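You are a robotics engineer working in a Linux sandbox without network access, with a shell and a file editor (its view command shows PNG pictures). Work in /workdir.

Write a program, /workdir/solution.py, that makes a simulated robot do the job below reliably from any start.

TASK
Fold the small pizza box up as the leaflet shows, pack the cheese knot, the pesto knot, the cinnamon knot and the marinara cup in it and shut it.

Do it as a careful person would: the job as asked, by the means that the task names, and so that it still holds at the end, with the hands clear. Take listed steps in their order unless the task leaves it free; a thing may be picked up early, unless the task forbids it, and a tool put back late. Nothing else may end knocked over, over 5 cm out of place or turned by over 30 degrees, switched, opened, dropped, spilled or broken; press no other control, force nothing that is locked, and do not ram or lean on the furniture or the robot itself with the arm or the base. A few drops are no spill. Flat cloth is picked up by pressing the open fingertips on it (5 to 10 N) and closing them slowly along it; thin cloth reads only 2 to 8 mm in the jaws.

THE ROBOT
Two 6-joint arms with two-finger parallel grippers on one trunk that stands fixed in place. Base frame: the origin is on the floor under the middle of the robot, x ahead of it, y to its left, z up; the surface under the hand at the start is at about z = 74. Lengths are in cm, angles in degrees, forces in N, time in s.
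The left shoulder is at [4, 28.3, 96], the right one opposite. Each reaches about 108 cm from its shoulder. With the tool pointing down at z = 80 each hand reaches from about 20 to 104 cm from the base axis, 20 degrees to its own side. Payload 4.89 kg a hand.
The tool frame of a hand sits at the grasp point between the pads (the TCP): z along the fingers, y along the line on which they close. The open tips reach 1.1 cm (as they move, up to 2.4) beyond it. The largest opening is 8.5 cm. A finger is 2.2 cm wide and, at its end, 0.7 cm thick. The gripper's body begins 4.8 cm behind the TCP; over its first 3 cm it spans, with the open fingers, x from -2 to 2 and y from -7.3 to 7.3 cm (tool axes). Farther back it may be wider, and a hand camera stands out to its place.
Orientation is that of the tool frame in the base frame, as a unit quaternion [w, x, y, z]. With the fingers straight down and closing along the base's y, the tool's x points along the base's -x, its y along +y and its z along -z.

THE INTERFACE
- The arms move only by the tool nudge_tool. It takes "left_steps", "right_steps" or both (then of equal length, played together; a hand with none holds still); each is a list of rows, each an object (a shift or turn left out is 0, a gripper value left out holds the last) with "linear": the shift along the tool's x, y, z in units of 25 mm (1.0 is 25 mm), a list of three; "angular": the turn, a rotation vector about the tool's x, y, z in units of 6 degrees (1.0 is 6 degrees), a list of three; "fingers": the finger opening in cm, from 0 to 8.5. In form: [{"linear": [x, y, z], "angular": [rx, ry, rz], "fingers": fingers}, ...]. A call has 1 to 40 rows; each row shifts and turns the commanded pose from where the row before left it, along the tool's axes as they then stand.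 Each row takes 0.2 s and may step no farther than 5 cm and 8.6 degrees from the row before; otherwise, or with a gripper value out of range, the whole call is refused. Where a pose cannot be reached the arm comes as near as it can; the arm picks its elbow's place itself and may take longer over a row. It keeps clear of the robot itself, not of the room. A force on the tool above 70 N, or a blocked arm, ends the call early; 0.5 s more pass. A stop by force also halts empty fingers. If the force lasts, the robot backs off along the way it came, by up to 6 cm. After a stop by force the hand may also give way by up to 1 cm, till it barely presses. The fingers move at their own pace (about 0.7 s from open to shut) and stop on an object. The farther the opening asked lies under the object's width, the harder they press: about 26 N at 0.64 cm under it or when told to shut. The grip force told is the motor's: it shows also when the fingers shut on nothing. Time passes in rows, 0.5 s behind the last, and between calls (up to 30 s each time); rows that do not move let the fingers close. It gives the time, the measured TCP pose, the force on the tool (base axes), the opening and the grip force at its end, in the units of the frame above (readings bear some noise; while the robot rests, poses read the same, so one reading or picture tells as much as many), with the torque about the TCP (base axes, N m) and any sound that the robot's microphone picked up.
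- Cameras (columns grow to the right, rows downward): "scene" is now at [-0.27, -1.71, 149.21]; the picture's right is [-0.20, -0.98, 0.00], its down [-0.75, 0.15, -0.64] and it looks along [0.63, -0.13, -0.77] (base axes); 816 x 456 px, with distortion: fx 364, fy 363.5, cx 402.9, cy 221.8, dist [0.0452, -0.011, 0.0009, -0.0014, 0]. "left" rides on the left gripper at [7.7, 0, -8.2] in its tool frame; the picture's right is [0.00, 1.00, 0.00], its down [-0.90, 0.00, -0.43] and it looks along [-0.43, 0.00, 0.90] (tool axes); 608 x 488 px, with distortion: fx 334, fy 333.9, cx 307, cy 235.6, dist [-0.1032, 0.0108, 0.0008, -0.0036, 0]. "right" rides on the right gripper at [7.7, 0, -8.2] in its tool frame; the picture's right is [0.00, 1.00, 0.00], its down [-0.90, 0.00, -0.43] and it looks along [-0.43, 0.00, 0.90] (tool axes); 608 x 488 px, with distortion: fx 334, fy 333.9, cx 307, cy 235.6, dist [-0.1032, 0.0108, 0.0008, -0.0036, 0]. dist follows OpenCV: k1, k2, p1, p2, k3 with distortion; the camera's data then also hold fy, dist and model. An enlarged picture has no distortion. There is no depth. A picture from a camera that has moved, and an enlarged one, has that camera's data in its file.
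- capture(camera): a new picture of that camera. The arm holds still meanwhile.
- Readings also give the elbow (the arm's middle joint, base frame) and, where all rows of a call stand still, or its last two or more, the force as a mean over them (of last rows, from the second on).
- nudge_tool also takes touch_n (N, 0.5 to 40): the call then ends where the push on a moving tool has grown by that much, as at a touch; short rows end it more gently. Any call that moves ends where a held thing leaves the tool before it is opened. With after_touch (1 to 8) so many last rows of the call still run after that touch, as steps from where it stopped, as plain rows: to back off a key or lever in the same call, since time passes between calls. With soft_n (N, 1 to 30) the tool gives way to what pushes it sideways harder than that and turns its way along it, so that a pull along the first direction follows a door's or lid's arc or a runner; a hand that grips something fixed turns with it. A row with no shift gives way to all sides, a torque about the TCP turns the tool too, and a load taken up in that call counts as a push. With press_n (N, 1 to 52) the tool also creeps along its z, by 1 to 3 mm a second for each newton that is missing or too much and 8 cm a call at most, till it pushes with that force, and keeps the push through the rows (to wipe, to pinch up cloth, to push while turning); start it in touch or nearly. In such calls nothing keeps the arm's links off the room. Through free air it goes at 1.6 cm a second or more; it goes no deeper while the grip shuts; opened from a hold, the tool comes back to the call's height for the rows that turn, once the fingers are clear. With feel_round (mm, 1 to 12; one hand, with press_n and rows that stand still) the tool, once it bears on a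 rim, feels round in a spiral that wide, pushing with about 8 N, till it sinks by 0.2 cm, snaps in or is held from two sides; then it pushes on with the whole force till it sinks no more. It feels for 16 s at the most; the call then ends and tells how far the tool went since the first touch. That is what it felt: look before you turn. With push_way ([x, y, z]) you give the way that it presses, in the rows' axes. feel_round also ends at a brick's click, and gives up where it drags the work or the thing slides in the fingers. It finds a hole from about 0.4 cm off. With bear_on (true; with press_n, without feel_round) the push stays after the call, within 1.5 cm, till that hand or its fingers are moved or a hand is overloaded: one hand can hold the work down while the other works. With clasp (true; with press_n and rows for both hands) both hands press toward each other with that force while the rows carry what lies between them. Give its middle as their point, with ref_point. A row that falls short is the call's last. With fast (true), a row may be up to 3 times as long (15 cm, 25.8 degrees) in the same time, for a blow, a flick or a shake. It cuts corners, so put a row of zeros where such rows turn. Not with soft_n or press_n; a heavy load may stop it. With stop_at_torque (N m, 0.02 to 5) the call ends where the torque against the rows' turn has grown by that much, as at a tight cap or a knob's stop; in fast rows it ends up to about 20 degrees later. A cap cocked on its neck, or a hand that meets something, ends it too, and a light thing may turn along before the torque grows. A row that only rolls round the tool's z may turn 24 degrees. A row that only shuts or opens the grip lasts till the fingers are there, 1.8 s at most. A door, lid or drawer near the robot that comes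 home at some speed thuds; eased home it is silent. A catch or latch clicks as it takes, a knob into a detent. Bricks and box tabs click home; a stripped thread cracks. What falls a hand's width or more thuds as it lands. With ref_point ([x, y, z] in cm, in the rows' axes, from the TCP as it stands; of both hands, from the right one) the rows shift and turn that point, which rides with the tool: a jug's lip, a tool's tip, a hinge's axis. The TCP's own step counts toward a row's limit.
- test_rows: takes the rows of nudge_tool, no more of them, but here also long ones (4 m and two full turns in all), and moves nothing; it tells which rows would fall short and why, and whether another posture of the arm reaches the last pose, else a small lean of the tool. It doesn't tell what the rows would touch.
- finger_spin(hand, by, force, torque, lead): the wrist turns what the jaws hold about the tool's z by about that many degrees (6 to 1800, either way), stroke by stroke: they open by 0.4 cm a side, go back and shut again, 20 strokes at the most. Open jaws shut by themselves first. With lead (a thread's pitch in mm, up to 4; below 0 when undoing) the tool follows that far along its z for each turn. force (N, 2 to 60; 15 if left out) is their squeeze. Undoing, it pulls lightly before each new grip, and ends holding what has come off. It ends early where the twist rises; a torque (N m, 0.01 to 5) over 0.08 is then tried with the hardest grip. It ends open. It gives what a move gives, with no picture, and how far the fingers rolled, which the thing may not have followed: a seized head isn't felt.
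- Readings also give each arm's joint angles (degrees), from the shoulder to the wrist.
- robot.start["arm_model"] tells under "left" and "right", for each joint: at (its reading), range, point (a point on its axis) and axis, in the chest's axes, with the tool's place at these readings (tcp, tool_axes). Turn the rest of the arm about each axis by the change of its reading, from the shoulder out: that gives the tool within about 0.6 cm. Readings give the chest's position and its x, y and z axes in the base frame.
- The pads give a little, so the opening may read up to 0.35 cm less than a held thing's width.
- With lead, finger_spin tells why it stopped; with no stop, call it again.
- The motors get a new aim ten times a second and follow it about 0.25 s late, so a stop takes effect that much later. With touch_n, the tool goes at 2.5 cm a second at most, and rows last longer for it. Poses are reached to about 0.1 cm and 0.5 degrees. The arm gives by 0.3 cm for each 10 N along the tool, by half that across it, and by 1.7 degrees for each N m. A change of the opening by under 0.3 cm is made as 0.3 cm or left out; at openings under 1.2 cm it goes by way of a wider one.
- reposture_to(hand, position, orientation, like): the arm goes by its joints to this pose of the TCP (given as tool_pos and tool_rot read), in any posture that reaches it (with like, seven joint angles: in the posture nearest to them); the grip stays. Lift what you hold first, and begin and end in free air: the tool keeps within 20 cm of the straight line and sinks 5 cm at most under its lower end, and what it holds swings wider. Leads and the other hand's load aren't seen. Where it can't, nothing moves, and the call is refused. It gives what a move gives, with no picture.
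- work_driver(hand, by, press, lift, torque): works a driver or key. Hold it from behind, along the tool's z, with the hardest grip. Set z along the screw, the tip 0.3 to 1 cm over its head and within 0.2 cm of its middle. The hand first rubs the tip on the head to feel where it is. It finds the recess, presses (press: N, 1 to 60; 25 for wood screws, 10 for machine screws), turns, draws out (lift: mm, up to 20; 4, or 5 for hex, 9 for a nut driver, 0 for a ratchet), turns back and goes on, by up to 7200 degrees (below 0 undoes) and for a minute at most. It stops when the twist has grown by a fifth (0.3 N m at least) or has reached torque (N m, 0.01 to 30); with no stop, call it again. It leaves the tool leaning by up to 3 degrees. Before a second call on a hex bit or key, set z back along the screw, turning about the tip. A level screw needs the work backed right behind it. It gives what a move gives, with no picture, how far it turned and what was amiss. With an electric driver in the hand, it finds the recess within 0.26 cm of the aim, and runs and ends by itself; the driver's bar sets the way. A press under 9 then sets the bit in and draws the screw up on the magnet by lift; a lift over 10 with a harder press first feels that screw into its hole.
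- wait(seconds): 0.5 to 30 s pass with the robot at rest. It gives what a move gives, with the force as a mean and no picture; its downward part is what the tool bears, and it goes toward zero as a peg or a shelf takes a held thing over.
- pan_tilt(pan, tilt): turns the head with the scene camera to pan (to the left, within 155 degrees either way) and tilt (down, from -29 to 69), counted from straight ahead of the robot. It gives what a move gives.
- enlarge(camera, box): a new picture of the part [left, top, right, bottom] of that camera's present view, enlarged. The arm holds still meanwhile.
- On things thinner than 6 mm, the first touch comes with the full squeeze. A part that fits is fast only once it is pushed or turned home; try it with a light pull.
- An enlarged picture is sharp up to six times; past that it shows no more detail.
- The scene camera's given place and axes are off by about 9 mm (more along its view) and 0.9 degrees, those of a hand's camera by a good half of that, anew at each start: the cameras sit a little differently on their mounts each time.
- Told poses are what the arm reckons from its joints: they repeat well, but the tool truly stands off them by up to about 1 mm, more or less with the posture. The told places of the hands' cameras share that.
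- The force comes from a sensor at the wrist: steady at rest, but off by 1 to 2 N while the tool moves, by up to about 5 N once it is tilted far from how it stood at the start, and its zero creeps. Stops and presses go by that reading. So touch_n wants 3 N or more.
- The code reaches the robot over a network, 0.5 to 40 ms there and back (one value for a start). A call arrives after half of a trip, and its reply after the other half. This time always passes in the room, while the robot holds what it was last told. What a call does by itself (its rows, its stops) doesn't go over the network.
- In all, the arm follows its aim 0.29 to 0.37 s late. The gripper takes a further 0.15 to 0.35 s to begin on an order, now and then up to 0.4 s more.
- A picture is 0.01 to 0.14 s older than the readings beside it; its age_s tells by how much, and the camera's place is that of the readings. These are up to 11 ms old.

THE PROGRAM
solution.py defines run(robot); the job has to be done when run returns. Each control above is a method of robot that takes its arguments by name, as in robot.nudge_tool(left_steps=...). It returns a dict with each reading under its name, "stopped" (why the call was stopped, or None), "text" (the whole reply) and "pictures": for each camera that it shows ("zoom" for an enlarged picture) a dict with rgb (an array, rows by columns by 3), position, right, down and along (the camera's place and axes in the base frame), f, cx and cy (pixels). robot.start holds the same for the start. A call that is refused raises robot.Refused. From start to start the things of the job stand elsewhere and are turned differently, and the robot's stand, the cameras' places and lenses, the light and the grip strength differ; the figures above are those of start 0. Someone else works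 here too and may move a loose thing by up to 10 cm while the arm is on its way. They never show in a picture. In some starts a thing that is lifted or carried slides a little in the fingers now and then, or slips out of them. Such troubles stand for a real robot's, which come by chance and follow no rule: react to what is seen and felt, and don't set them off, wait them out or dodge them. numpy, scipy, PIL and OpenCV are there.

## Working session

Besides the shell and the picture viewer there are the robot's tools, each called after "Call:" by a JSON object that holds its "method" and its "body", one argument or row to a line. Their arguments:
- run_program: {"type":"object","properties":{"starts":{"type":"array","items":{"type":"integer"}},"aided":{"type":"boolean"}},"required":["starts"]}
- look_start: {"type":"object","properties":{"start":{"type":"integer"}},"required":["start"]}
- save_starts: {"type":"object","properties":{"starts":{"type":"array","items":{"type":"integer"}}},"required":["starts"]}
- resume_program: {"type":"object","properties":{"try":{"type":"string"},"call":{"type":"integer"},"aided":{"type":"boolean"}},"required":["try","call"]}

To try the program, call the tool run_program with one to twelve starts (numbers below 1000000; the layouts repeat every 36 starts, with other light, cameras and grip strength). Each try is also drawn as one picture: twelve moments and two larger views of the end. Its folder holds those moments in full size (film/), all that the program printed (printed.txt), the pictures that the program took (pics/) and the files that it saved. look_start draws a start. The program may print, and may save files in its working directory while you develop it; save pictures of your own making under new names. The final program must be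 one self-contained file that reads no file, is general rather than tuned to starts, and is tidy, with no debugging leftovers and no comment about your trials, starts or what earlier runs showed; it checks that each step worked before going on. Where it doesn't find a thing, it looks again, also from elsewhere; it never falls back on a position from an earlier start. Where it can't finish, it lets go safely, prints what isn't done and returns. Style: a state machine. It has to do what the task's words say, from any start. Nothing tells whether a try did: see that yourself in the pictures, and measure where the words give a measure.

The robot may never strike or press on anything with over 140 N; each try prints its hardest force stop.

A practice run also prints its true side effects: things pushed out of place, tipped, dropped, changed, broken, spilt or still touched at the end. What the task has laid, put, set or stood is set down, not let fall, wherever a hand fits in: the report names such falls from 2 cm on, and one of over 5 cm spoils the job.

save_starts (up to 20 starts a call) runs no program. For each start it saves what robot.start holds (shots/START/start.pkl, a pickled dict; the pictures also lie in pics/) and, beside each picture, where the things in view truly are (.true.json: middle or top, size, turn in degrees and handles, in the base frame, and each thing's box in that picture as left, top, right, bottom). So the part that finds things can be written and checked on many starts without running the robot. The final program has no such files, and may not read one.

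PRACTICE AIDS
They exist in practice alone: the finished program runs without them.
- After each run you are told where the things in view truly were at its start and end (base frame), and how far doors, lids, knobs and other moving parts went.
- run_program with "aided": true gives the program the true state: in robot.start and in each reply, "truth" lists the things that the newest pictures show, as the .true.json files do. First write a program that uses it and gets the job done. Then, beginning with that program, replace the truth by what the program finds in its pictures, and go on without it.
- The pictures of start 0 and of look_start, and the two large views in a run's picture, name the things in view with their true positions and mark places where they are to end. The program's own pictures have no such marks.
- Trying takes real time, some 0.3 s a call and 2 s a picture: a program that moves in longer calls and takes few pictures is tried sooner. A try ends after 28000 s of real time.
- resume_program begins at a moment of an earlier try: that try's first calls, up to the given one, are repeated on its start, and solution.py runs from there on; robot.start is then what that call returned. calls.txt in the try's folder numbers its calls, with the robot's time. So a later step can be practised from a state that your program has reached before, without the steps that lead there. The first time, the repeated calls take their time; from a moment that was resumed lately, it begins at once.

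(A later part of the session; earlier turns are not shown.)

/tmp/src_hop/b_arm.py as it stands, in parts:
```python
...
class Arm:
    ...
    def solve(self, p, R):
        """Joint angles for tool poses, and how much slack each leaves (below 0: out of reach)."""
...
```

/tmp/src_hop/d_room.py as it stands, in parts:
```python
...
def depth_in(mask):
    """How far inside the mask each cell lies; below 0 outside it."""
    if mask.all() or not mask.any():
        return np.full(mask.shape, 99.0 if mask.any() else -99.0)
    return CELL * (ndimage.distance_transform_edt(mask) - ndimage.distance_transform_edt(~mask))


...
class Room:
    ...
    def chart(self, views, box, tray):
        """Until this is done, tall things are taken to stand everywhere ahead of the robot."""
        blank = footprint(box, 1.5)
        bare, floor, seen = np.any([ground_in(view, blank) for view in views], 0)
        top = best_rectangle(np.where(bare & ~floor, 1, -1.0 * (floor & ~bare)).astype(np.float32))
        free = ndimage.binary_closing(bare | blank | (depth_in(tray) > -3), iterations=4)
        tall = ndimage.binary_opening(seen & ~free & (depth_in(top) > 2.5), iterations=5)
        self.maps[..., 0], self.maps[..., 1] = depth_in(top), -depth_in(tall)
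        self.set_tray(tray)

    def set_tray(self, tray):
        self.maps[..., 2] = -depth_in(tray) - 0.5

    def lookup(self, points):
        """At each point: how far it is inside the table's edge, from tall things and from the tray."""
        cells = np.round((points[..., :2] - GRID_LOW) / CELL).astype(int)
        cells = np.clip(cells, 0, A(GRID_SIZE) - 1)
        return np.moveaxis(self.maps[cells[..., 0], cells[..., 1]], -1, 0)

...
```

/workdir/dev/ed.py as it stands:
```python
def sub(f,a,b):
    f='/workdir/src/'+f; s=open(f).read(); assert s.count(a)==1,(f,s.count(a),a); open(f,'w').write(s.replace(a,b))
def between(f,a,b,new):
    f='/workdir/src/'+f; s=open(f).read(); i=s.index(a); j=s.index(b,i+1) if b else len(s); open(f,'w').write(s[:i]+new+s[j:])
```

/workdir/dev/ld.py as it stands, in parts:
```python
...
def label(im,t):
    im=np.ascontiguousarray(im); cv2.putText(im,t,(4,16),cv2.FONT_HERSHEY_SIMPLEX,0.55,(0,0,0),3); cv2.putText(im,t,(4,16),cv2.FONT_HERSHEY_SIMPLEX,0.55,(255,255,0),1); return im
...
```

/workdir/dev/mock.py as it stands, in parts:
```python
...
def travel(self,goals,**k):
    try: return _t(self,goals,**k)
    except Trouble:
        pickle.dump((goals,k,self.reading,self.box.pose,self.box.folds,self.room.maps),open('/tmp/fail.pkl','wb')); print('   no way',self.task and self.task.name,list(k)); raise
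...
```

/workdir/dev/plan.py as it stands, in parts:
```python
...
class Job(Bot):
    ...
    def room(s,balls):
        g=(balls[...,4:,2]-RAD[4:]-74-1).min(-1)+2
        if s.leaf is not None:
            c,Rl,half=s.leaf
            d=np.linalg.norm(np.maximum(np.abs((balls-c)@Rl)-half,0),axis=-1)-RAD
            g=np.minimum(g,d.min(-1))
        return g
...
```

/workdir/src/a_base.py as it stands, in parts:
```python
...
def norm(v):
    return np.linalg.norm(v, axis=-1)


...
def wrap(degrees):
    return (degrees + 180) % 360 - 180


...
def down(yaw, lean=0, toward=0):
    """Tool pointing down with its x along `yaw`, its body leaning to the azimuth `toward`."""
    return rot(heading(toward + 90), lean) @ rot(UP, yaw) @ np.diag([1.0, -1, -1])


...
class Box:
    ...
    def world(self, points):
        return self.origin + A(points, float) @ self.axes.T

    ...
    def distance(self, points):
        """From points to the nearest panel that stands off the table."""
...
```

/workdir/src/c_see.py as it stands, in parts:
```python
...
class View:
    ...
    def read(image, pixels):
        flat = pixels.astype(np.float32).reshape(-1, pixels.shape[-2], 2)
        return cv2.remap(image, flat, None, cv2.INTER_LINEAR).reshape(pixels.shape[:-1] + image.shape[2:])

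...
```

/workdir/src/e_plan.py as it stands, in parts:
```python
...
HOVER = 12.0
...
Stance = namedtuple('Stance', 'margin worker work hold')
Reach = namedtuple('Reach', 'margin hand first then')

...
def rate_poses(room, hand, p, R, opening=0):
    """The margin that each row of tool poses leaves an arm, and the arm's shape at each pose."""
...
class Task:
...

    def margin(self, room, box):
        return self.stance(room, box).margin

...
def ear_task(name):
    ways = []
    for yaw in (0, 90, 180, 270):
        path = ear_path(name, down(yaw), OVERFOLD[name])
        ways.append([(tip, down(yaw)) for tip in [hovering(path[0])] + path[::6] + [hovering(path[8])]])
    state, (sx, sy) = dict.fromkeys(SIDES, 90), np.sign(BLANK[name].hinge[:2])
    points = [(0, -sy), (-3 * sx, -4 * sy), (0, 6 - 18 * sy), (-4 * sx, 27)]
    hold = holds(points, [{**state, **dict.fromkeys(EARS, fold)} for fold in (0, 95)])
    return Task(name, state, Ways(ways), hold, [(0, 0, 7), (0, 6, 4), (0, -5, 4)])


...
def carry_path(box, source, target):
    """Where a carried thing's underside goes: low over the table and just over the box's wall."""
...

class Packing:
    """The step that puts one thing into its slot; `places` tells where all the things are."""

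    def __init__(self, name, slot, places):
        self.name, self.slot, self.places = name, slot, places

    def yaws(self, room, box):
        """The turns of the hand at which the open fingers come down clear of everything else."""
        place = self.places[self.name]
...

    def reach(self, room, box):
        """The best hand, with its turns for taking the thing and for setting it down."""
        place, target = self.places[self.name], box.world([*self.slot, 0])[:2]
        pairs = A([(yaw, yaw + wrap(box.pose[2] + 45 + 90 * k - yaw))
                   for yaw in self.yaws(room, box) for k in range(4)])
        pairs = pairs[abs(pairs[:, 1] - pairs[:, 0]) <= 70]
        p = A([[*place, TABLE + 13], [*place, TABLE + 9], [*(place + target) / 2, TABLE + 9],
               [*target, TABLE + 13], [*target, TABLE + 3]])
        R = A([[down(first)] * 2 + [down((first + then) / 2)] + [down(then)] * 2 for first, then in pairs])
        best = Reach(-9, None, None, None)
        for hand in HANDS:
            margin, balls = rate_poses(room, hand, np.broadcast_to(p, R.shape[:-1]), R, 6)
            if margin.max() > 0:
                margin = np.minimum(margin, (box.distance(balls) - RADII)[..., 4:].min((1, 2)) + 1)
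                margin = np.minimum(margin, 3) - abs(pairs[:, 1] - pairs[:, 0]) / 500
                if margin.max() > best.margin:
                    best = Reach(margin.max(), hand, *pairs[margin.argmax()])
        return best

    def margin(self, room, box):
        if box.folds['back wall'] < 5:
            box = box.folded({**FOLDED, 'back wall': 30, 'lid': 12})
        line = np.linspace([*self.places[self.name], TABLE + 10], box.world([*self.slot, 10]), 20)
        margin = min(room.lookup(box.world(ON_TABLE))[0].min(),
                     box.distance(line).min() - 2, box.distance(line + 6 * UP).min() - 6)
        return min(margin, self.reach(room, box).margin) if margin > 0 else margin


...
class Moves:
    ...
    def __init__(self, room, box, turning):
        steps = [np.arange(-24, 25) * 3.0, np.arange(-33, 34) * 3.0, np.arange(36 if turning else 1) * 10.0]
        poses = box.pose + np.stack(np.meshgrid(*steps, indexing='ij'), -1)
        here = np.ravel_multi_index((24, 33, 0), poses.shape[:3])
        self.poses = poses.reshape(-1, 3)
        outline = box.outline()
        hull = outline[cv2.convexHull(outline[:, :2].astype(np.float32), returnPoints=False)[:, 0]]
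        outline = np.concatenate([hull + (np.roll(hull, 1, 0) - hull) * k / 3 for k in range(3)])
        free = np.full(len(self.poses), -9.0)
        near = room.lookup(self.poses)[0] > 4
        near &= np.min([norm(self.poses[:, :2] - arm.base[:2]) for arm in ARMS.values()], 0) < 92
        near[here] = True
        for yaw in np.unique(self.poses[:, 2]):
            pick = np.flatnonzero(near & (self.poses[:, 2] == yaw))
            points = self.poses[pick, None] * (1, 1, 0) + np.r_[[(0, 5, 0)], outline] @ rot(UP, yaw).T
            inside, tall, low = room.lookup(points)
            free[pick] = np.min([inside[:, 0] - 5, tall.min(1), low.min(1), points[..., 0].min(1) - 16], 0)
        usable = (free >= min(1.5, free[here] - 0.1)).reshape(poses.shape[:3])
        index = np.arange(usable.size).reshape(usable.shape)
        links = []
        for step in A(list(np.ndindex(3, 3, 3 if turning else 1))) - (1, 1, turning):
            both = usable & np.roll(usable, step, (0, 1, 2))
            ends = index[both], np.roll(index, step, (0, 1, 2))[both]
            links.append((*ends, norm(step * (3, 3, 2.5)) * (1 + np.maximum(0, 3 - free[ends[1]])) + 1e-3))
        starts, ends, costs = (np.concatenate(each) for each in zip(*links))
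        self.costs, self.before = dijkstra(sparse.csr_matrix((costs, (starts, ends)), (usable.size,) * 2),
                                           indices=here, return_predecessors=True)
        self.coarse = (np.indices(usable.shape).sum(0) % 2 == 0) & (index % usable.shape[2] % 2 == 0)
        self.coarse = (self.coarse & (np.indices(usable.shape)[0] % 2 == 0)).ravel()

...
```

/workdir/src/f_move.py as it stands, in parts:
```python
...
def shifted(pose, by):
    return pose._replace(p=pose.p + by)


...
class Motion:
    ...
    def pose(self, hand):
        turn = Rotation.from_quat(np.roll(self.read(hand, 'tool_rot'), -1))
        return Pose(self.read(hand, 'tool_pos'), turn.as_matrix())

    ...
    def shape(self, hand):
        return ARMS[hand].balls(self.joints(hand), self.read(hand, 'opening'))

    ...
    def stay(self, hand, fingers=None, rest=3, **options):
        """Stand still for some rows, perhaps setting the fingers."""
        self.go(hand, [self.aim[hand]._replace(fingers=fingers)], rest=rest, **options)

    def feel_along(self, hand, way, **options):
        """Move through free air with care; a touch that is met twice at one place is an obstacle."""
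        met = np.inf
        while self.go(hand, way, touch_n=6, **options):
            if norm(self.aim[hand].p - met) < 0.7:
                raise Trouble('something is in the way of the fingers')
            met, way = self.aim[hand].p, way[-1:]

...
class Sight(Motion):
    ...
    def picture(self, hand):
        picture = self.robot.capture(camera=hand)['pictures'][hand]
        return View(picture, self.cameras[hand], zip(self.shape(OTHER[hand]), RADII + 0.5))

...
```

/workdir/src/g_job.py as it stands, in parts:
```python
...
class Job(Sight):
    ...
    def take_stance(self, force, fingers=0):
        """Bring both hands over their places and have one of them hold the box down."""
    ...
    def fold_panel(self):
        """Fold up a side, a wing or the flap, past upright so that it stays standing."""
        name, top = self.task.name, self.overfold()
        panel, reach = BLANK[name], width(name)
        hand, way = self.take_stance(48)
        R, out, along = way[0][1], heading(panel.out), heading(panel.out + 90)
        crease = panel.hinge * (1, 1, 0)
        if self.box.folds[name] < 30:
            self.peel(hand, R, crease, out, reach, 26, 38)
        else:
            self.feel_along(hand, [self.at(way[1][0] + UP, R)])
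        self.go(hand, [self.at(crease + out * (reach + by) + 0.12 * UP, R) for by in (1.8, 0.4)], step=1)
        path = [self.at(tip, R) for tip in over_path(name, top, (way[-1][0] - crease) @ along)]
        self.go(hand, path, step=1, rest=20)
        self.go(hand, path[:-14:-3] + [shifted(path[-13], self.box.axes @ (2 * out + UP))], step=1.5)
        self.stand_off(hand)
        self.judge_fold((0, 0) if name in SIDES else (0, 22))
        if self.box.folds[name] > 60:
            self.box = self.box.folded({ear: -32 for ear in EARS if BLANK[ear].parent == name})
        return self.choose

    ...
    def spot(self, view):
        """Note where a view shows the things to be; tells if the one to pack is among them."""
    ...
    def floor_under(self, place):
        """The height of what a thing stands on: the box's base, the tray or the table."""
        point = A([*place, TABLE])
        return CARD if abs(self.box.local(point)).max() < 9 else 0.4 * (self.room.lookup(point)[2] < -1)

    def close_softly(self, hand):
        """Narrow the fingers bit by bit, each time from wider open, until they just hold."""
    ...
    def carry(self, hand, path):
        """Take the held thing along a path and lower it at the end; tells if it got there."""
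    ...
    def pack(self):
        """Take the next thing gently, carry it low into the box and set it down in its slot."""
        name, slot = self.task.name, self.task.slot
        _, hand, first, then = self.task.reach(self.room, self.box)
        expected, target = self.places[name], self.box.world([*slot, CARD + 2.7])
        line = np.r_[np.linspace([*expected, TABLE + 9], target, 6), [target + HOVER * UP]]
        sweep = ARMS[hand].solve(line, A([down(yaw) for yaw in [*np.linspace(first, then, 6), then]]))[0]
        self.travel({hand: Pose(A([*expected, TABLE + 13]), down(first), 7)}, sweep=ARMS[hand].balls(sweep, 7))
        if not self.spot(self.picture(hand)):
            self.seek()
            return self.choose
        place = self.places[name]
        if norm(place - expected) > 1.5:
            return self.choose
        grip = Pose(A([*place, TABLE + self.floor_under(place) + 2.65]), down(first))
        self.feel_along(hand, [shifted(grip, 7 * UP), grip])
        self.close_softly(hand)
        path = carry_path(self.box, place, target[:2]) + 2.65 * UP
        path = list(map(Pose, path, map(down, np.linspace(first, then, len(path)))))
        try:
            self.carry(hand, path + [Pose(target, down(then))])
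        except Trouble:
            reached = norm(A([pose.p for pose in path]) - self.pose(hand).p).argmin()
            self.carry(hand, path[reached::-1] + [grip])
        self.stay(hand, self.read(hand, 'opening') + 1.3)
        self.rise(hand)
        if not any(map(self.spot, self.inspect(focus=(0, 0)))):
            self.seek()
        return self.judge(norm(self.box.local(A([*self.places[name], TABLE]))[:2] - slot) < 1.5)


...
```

View /workdir/pics/m.png

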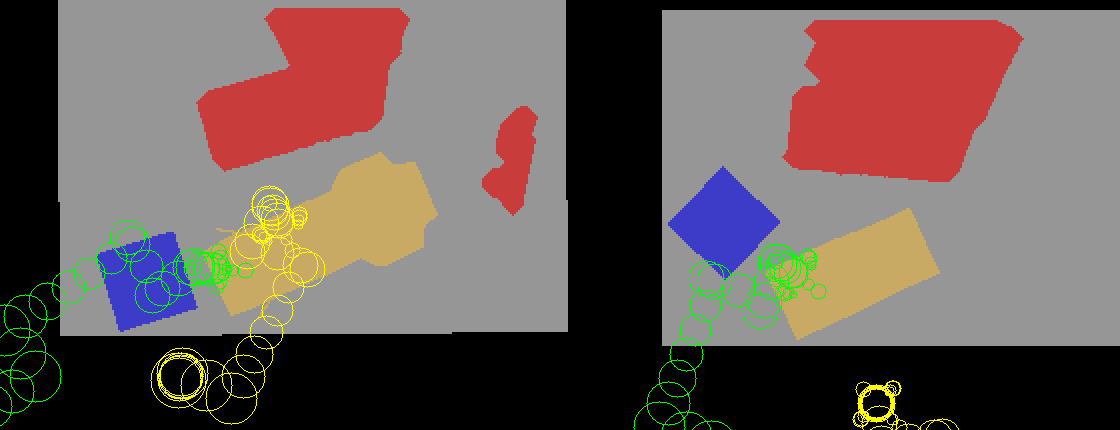

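```bash
cd /workdir; python3 - <<'EOF'
exec(open('dev/ed.py').read())
sub('d_room.py',"""        self.maps[..., 0], self.maps[..., 1] = depth_in(top), -depth_in(tall)
        self.set_tray(tray)

    def set_tray(self, tray):
        self.maps[..., 2] = -depth_in(tray) - 0.5
""","""        parts, _ = ndimage.label(tall)
        tall |= depth_in(tall & (np.bincount(parts.ravel())[parts] * CELL ** 2 < 300)) > -5
        self.maps = np.dstack([depth_in(top), -depth_in(tall), -depth_in(tray) - 0.5])
""")
between('e_plan.py',"        outline = np.concatenate([hull + (np.roll","        index = np.arange(usable.size)","""        outline = np.concatenate([np.linspace(a, b, 2 + int(norm(b - a) / 3))[1:]
                                  for a, b in zip(hull, np.roll(hull, 1, 0))])
        free = np.full((len(self.poses), 4), -9.0)
        near = room.lookup(self.poses)[0] > 4
        near &= np.min([norm(self.poses[:, :2] - arm.base[:2]) for arm in ARMS.values()], 0) < 92
        near[here] = True
        for yaw in np.unique(self.poses[:, 2]):
            pick = np.flatnonzero(near & (self.poses[:, 2] == yaw))
            points = self.poses[pick, None] * (1, 1, 0) + np.r_[[(0, 5, 0)], outline] @ rot(UP, yaw).T
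            inside, tall, low = room.lookup(points)
            trunk = np.maximum(points[..., 0] - 16, abs(points[..., 1]) - 54)
            free[pick] = np.c_[inside[:, 0] - 5, tall.min(1), low.min(1), trunk.min(1)]
        usable = (free >= np.minimum(1.5, free[here] - 0.1)).all(1).reshape(poses.shape[:3])
        free = free.min(1)
""")
sub('e_plan.py',"points = [(0, -sy), (-3 * sx, -4 * sy), (0, 6 - 18 * sy), (-4 * sx, 27)]","points = [(0, -sy), (-3 * sx, -4 * sy), (0, 6 - 18 * sy), (-4 * sx, 27), (-4 * sx, -18)]")
sub('e_plan.py',"'margin hand first then')","'margin hand first then lean')")
sub('e_plan.py',"class Packing:",'''def gripping(foot, yaw, lean, back=0):
    """The tool's place and turn as it holds a thing that stands at `foot`, or so far back from there."""
    R = down(yaw) @ rot(Y, lean)
    return foot + 1.35 * UP - (1.3 + back) * R[:, 2], R


class Packing:''')
between('e_plan.py',"    def reach(self, room, box):","    def margin(self, room, box):\n        if box.folds['back wall']",'''    def reach(self, room, box):
        """The best hand with its turns for taking the thing and setting it down, upright if it can be."""
        place, target = A([*self.places[self.name], TABLE]), box.world([*self.slot, 0])
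        pairs = A([(yaw, yaw + wrap(box.pose[2] + 45 + 90 * k - yaw))
                   for yaw in self.yaws(room, box) for k in range(4)])
        pairs = pairs[abs(pairs[:, 1] - pairs[:, 0]) <= 70]
        stations = ((0, 0, 10), (0, 6, 0), (0.5, 6, 0), (1, 10, 0), (1, 0, 0))
        best = Reach(-9, None, None, None, None)
        for lean in (0, 15, -15, 30, -30):
            poses = [[gripping(place + share * (target - place) + height * UP, first + share * (then - first), lean, back)
                      for share, height, back in stations] for first, then in pairs]
            p, R = (A([[pose[k] for pose in row] for row in poses]) for k in (0, 1))
            for hand in HANDS:
                margin, balls = rate_poses(room, hand, p, R, 6)
                if margin.max() > 0:
                    margin = np.minimum(margin, (box.distance(balls) - RADII)[..., 4:].min((1, 2)) + 1)
                    margin = np.minimum(margin, 3 - abs(lean) / 20) - abs(pairs[:, 1] - pairs[:, 0]) / 500
                    if margin.max() > best.margin:
                        best = Reach(margin.max(), hand, *pairs[margin.argmax()], lean)
            if best.margin > 1.3 or any(self.stands_near(arm) for arm in ARMS.values()):
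                break
        return best

    def stands_near(self, arm):
        return arm.solve(A([*self.places[self.name], TABLE + 13]), down(180))[1] > 2

''')
between('g_job.py',"        _, hand, first, then = self.task.reach","        if not self.spot(self.picture(hand)):","""        _, hand, first, then, lean = self.task.reach(self.room, self.box)

        def grips(feet, back=0):
            yaws = np.linspace(first, then, len(feet))
            return [Pose(*gripping(foot, yaw, lean, back)) for foot, yaw in zip(feet, yaws)]

        expected, target = self.places[name], self.box.world([*slot, CARD + 0.05])
        line = grips(np.linspace([*expected, TABLE + 6], target, 6)) + grips([target + HOVER * UP] * 2)[1:]
        sweep = ARMS[hand].balls(A([ARMS[hand].solve(p, R)[0] for p, R, _ in line]), 7)
        self.travel({hand: grips([A([*expected, TABLE])], 10.3)[0]._replace(fingers=7)}, sweep=sweep)
""")
between('g_job.py',"        grip = Pose(A([*place, TABLE + self.floor_under","        self.stay(hand, self.read(hand, 'opening') + 1.3)","""        grip, = grips([A([*place, TABLE + self.floor_under(place)])])
        self.feel_along(hand, [shifted(grip, -7 * grip.R[:, 2]), grip])
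        self.close_softly(hand)
        path = grips([*carry_path(self.box, place, target[:2]), target])
        try:
            self.carry(hand, path)
        except Trouble:
            reached = norm(A([pose.p for pose in path[:-1]]) - self.pose(hand).p).argmin()
            self.carry(hand, path[reached::-1] + [grip])
""")
sub('g_job.py',"self.take_stance(48)","self.take_stance(44)")
EOF
grep -n set_tray src/*.py dev/*.py | head; ls -d runs/039* runs/03[0-8]* | tr '\n' ' '; ls runs/*/room.pkl 2>/dev/null | tr '\n' ' '; time OMP_NUM_THREADS=1 python3 dev/mock.py 046 044_start2 044_start30 044_start29 044_start4 2>&1 | cut -c1-420
```

```text
runs/030_start13 runs/031_start13 runs/032_start13 runs/033_start13 runs/034_start13 runs/035_start13 runs/036_start13 runs/037_start13 runs/038_start2 runs/038_start23 runs/038_start25 runs/038_start29 runs/038_start3 runs/038_start31 runs/039_start0 runs/039_start12 runs/039_start2 runs/039_start29 runs/039_start30 runs/039_start4 runs/039_start7 runs/039_start0/room.pkl runs/039_start12/room.pkl runs/039_start2/room.pkl runs/039_start29/room.pkl runs/039_start30/room.pkl runs/039_start4/room.pkl 046_start1 rs@0 SLIDE@48 ls@63 rfe@111 rbe@150 lfe@189 SLIDE@230 lbe@249 fw@287 SLIDE@331 iw@356 SLIDE@414 lw@442 rw@495 SLIDE@541 f@561 SLIDE@608 l@631 r@661 ck@701 pk@733 ck@762 mc@795 s@830 calls 350 cpu 6
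046_start10 ls@0 SLIDE@47 rs@62 rfe@107 lfe@141 lbe@177 SLIDE@211 rbe@228 fw@264 SLIDE@312 iw@339 rw@401 f@449 lw@494 SLIDE@538 l@563 r@593 ck@633 pk@663 ck@688 mc@717 s@745 calls 329 cpu 7
046_start11 rs@0 SLIDE@45 ls@64 rfe@113 lfe@153 rbe@190 SLIDE@228 lbe@248 fw@288 iw@334 SLIDE@395 f@416 rw@463 SLIDE@512 lw@530 l@577 r@605 ck@641 pk@673 ck@699 mc@727 SLIDE@754 s@767 calls 344 cpu 5
046_start14 SLIDE@0 rs@17 SLIDE@60 ls@82 rfe@125 lfe@157 lbe@190 rbe@227 fw@266 SLIDE@314 iw@334 SLIDE@392 rw@408 SLIDE@460 lw@482 f@534 l@586 r@614 ck@652 pk@684 ck@713 mc@736 s@768 calls 341 cpu 5
046_start15 ls@0 SLIDE@45 rs@71 lfe@114 rbe@147 lbe@180 SLIDE@218 rfe@247 fw@283 iw@328 SLIDE@387 rw@407 SLIDE@453 f@469 lw@516 l@560 r@586 ck@622 pk@652 ck@688 mc@714 s@742 calls 337 cpu 6
046_start16 rs@0 SLIDE@45 ls@68 rfe@113 rbe@144 lbe@181 lfe@219 fw@258 iw@304 SLIDE@361 f@388 lw@434 rw@478 SLIDE@524 l@549 r@578 ck@618 pk@656 ck@693 mc@726 s@759 calls 337 cpu 9
046_start17 ls@0 SLIDE@46 rs@65 rfe@109 rbe@140 SLIDE@172 lfe@189 lbe@219 SLIDE@253 fw@272 SLIDE@320 iw@345 rw@406 SLIDE@447 lw@464 SLIDE@511 f@528 SLIDE@575 l@604 r@633 ck@672 pk@703 ck@732 mc@757 s@782 calls 349 cpu 10
046_start18 ls@0 SLIDE@46 rs@70 lfe@117 rbe@160 rfe@196 SLIDE@233 lbe@252 fw@294 iw@342 lw@404 SLIDE@449 rw@476 f@523 SLIDE@567 l@591 r@619 ck@655 pk@685 ck@712 mc@739 s@768 calls 339 cpu 8
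046_start5 rs@0 SLIDE@47 ls@63 rfe@106 lfe@141 rbe@177 lbe@213 fw@250 iw@295 f@354 lw@400 SLIDE@450 rw@467 l@515 r@541 ck@577 pk@607 ck@634 mc@661 s@689 calls 317 cpu 5
046_start6 SLIDE@0 ls@16 SLIDE@61 rs@80 rfe@125 rbe@161 SLIDE@198 lfe@213 lbe@250 fw@285 iw@333 SLIDE@390 rw@410 SLIDE@455 f@474 lw@518 l@564 r@590 ck@622 pk@651 ck@675 mc@707 s@734 calls 340 cpu 5
046_start8 ls@0 SLIDE@44 rs@60 lfe@107 rfe@147 rbe@184 SLIDE@219 lbe@245 fw@280 iw@334 rw@393 f@440 SLIDE@482 lw@514 l@559 r@586 ck@622 pk@649 ck@676 mc@699 s@723 calls 326 cpu 6
046_start9 ls@0 SLIDE@48 SLIDE@64 rs@81 rfe@124 rbe@155 SLIDE@194 lfe@214 lbe@252 SLIDE@287 fw@302 SLIDE@350 iw@377 rw@438 SLIDE@482 f@500 SLIDE@548 lw@564 SLIDE@619 l@654 r@685 ck@720 pk@750 ck@778 mc@804 s@833 calls 358 cpu 10
044_start2 SLIDE@0 rs@18 SLIDE@67 ls@87 lbe@131 rfe@172 SLIDE@215 lfe@240 rbe@276 fw@310 iw@357 f@412 rw@457 SLIDE@504 lw@520 SLIDE@563 l@588 r@617 ck@652 pk@684 ck@711 mc@739 s@769 calls 340 cpu 8
044_start29 ls@0 SLIDE@50 rs@69 rbe@115 lfe@149 rfe@186 lbe@225 fw@263 iw@310 lw@368 f@412 rw@461 SLIDE@505 l@533 r@562 ck@601 pk@636 ck@664 mc@697 s@725 calls 326 cpu 8
044_start30 SLIDE@0 ls@18 SLIDE@66 rs@85 rfe@134 rbe@174 SLIDE@209 lbe@224 lfe@262 SLIDE@295 fw@309 SLIDE@353 iw@384 rw@438 f@482 SLIDE@529 lw@544 SLIDE@591 l@617 r@647 ck@682 pk@712 ck@740 mc@768 s@798 calls 351 cpu 8
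044_start29 ls@0 SLIDE@50 rs@69 rbe@115 lfe@149 rfe@186 lbe@225 fw@263 iw@310 lw@368 f@412 rw@461 SLIDE@505 l@533 r@562 ck@601 pk@636 ck@664 mc@697 s@725 calls 326 cpu 8
044_start4 rs@0 SLIDE@47 ls@62 rfe@106 lfe@138 rbe@171 lbe@205 fw@240 SLIDE@285 iw@311 rw@370 f@413 lw@459 SLIDE@512 l@542 r@576 ck@613 pk@643 ck@673 mc@706 s@735 calls 326 cpu 7
real	1m2.160s
user	2m0.620s
sys	0m1.263s
```

```bash
cd /workdir; wc -l src/*.py; ls dev; ls runs | tail -20
```

```text
  185 src/a_base.py
   89 src/b_arm.py
  251 src/c_see.py
  168 src/d_room.py
  445 src/e_plan.py
  306 src/f_move.py
  496 src/g_job.py
 1940 total
br.py
e1.py
e10.py
e11.py
e2.py
e3.py
e4.py
e5.py
e6.py
e7.py
e8.py
e9.py
ed.py
explain.py
grips.py
kin.py
last.sh
ld.py
lg.sh
lib.py
log.txt
m1.py
m2.py
mk.py
mk.sh
mock.py
plan.py
rect.py
sh.sh
t1.py
t2.py
t3.py
t4.py
t5.py
t6.py
t7.py
t8.py
tk.py
tm.py
tv.py
vis.py
x1.py
x_grip.py
z_dev.py
046_start1
046_start10
046_start11
046_start14
046_start15
046_start16
046_start17
046_start18
046_start5
046_start6
046_start8
046_start9
047_start1
047_start11
047_start16
047_start18
047_start5
047_start6
048_start16
049_start16
```

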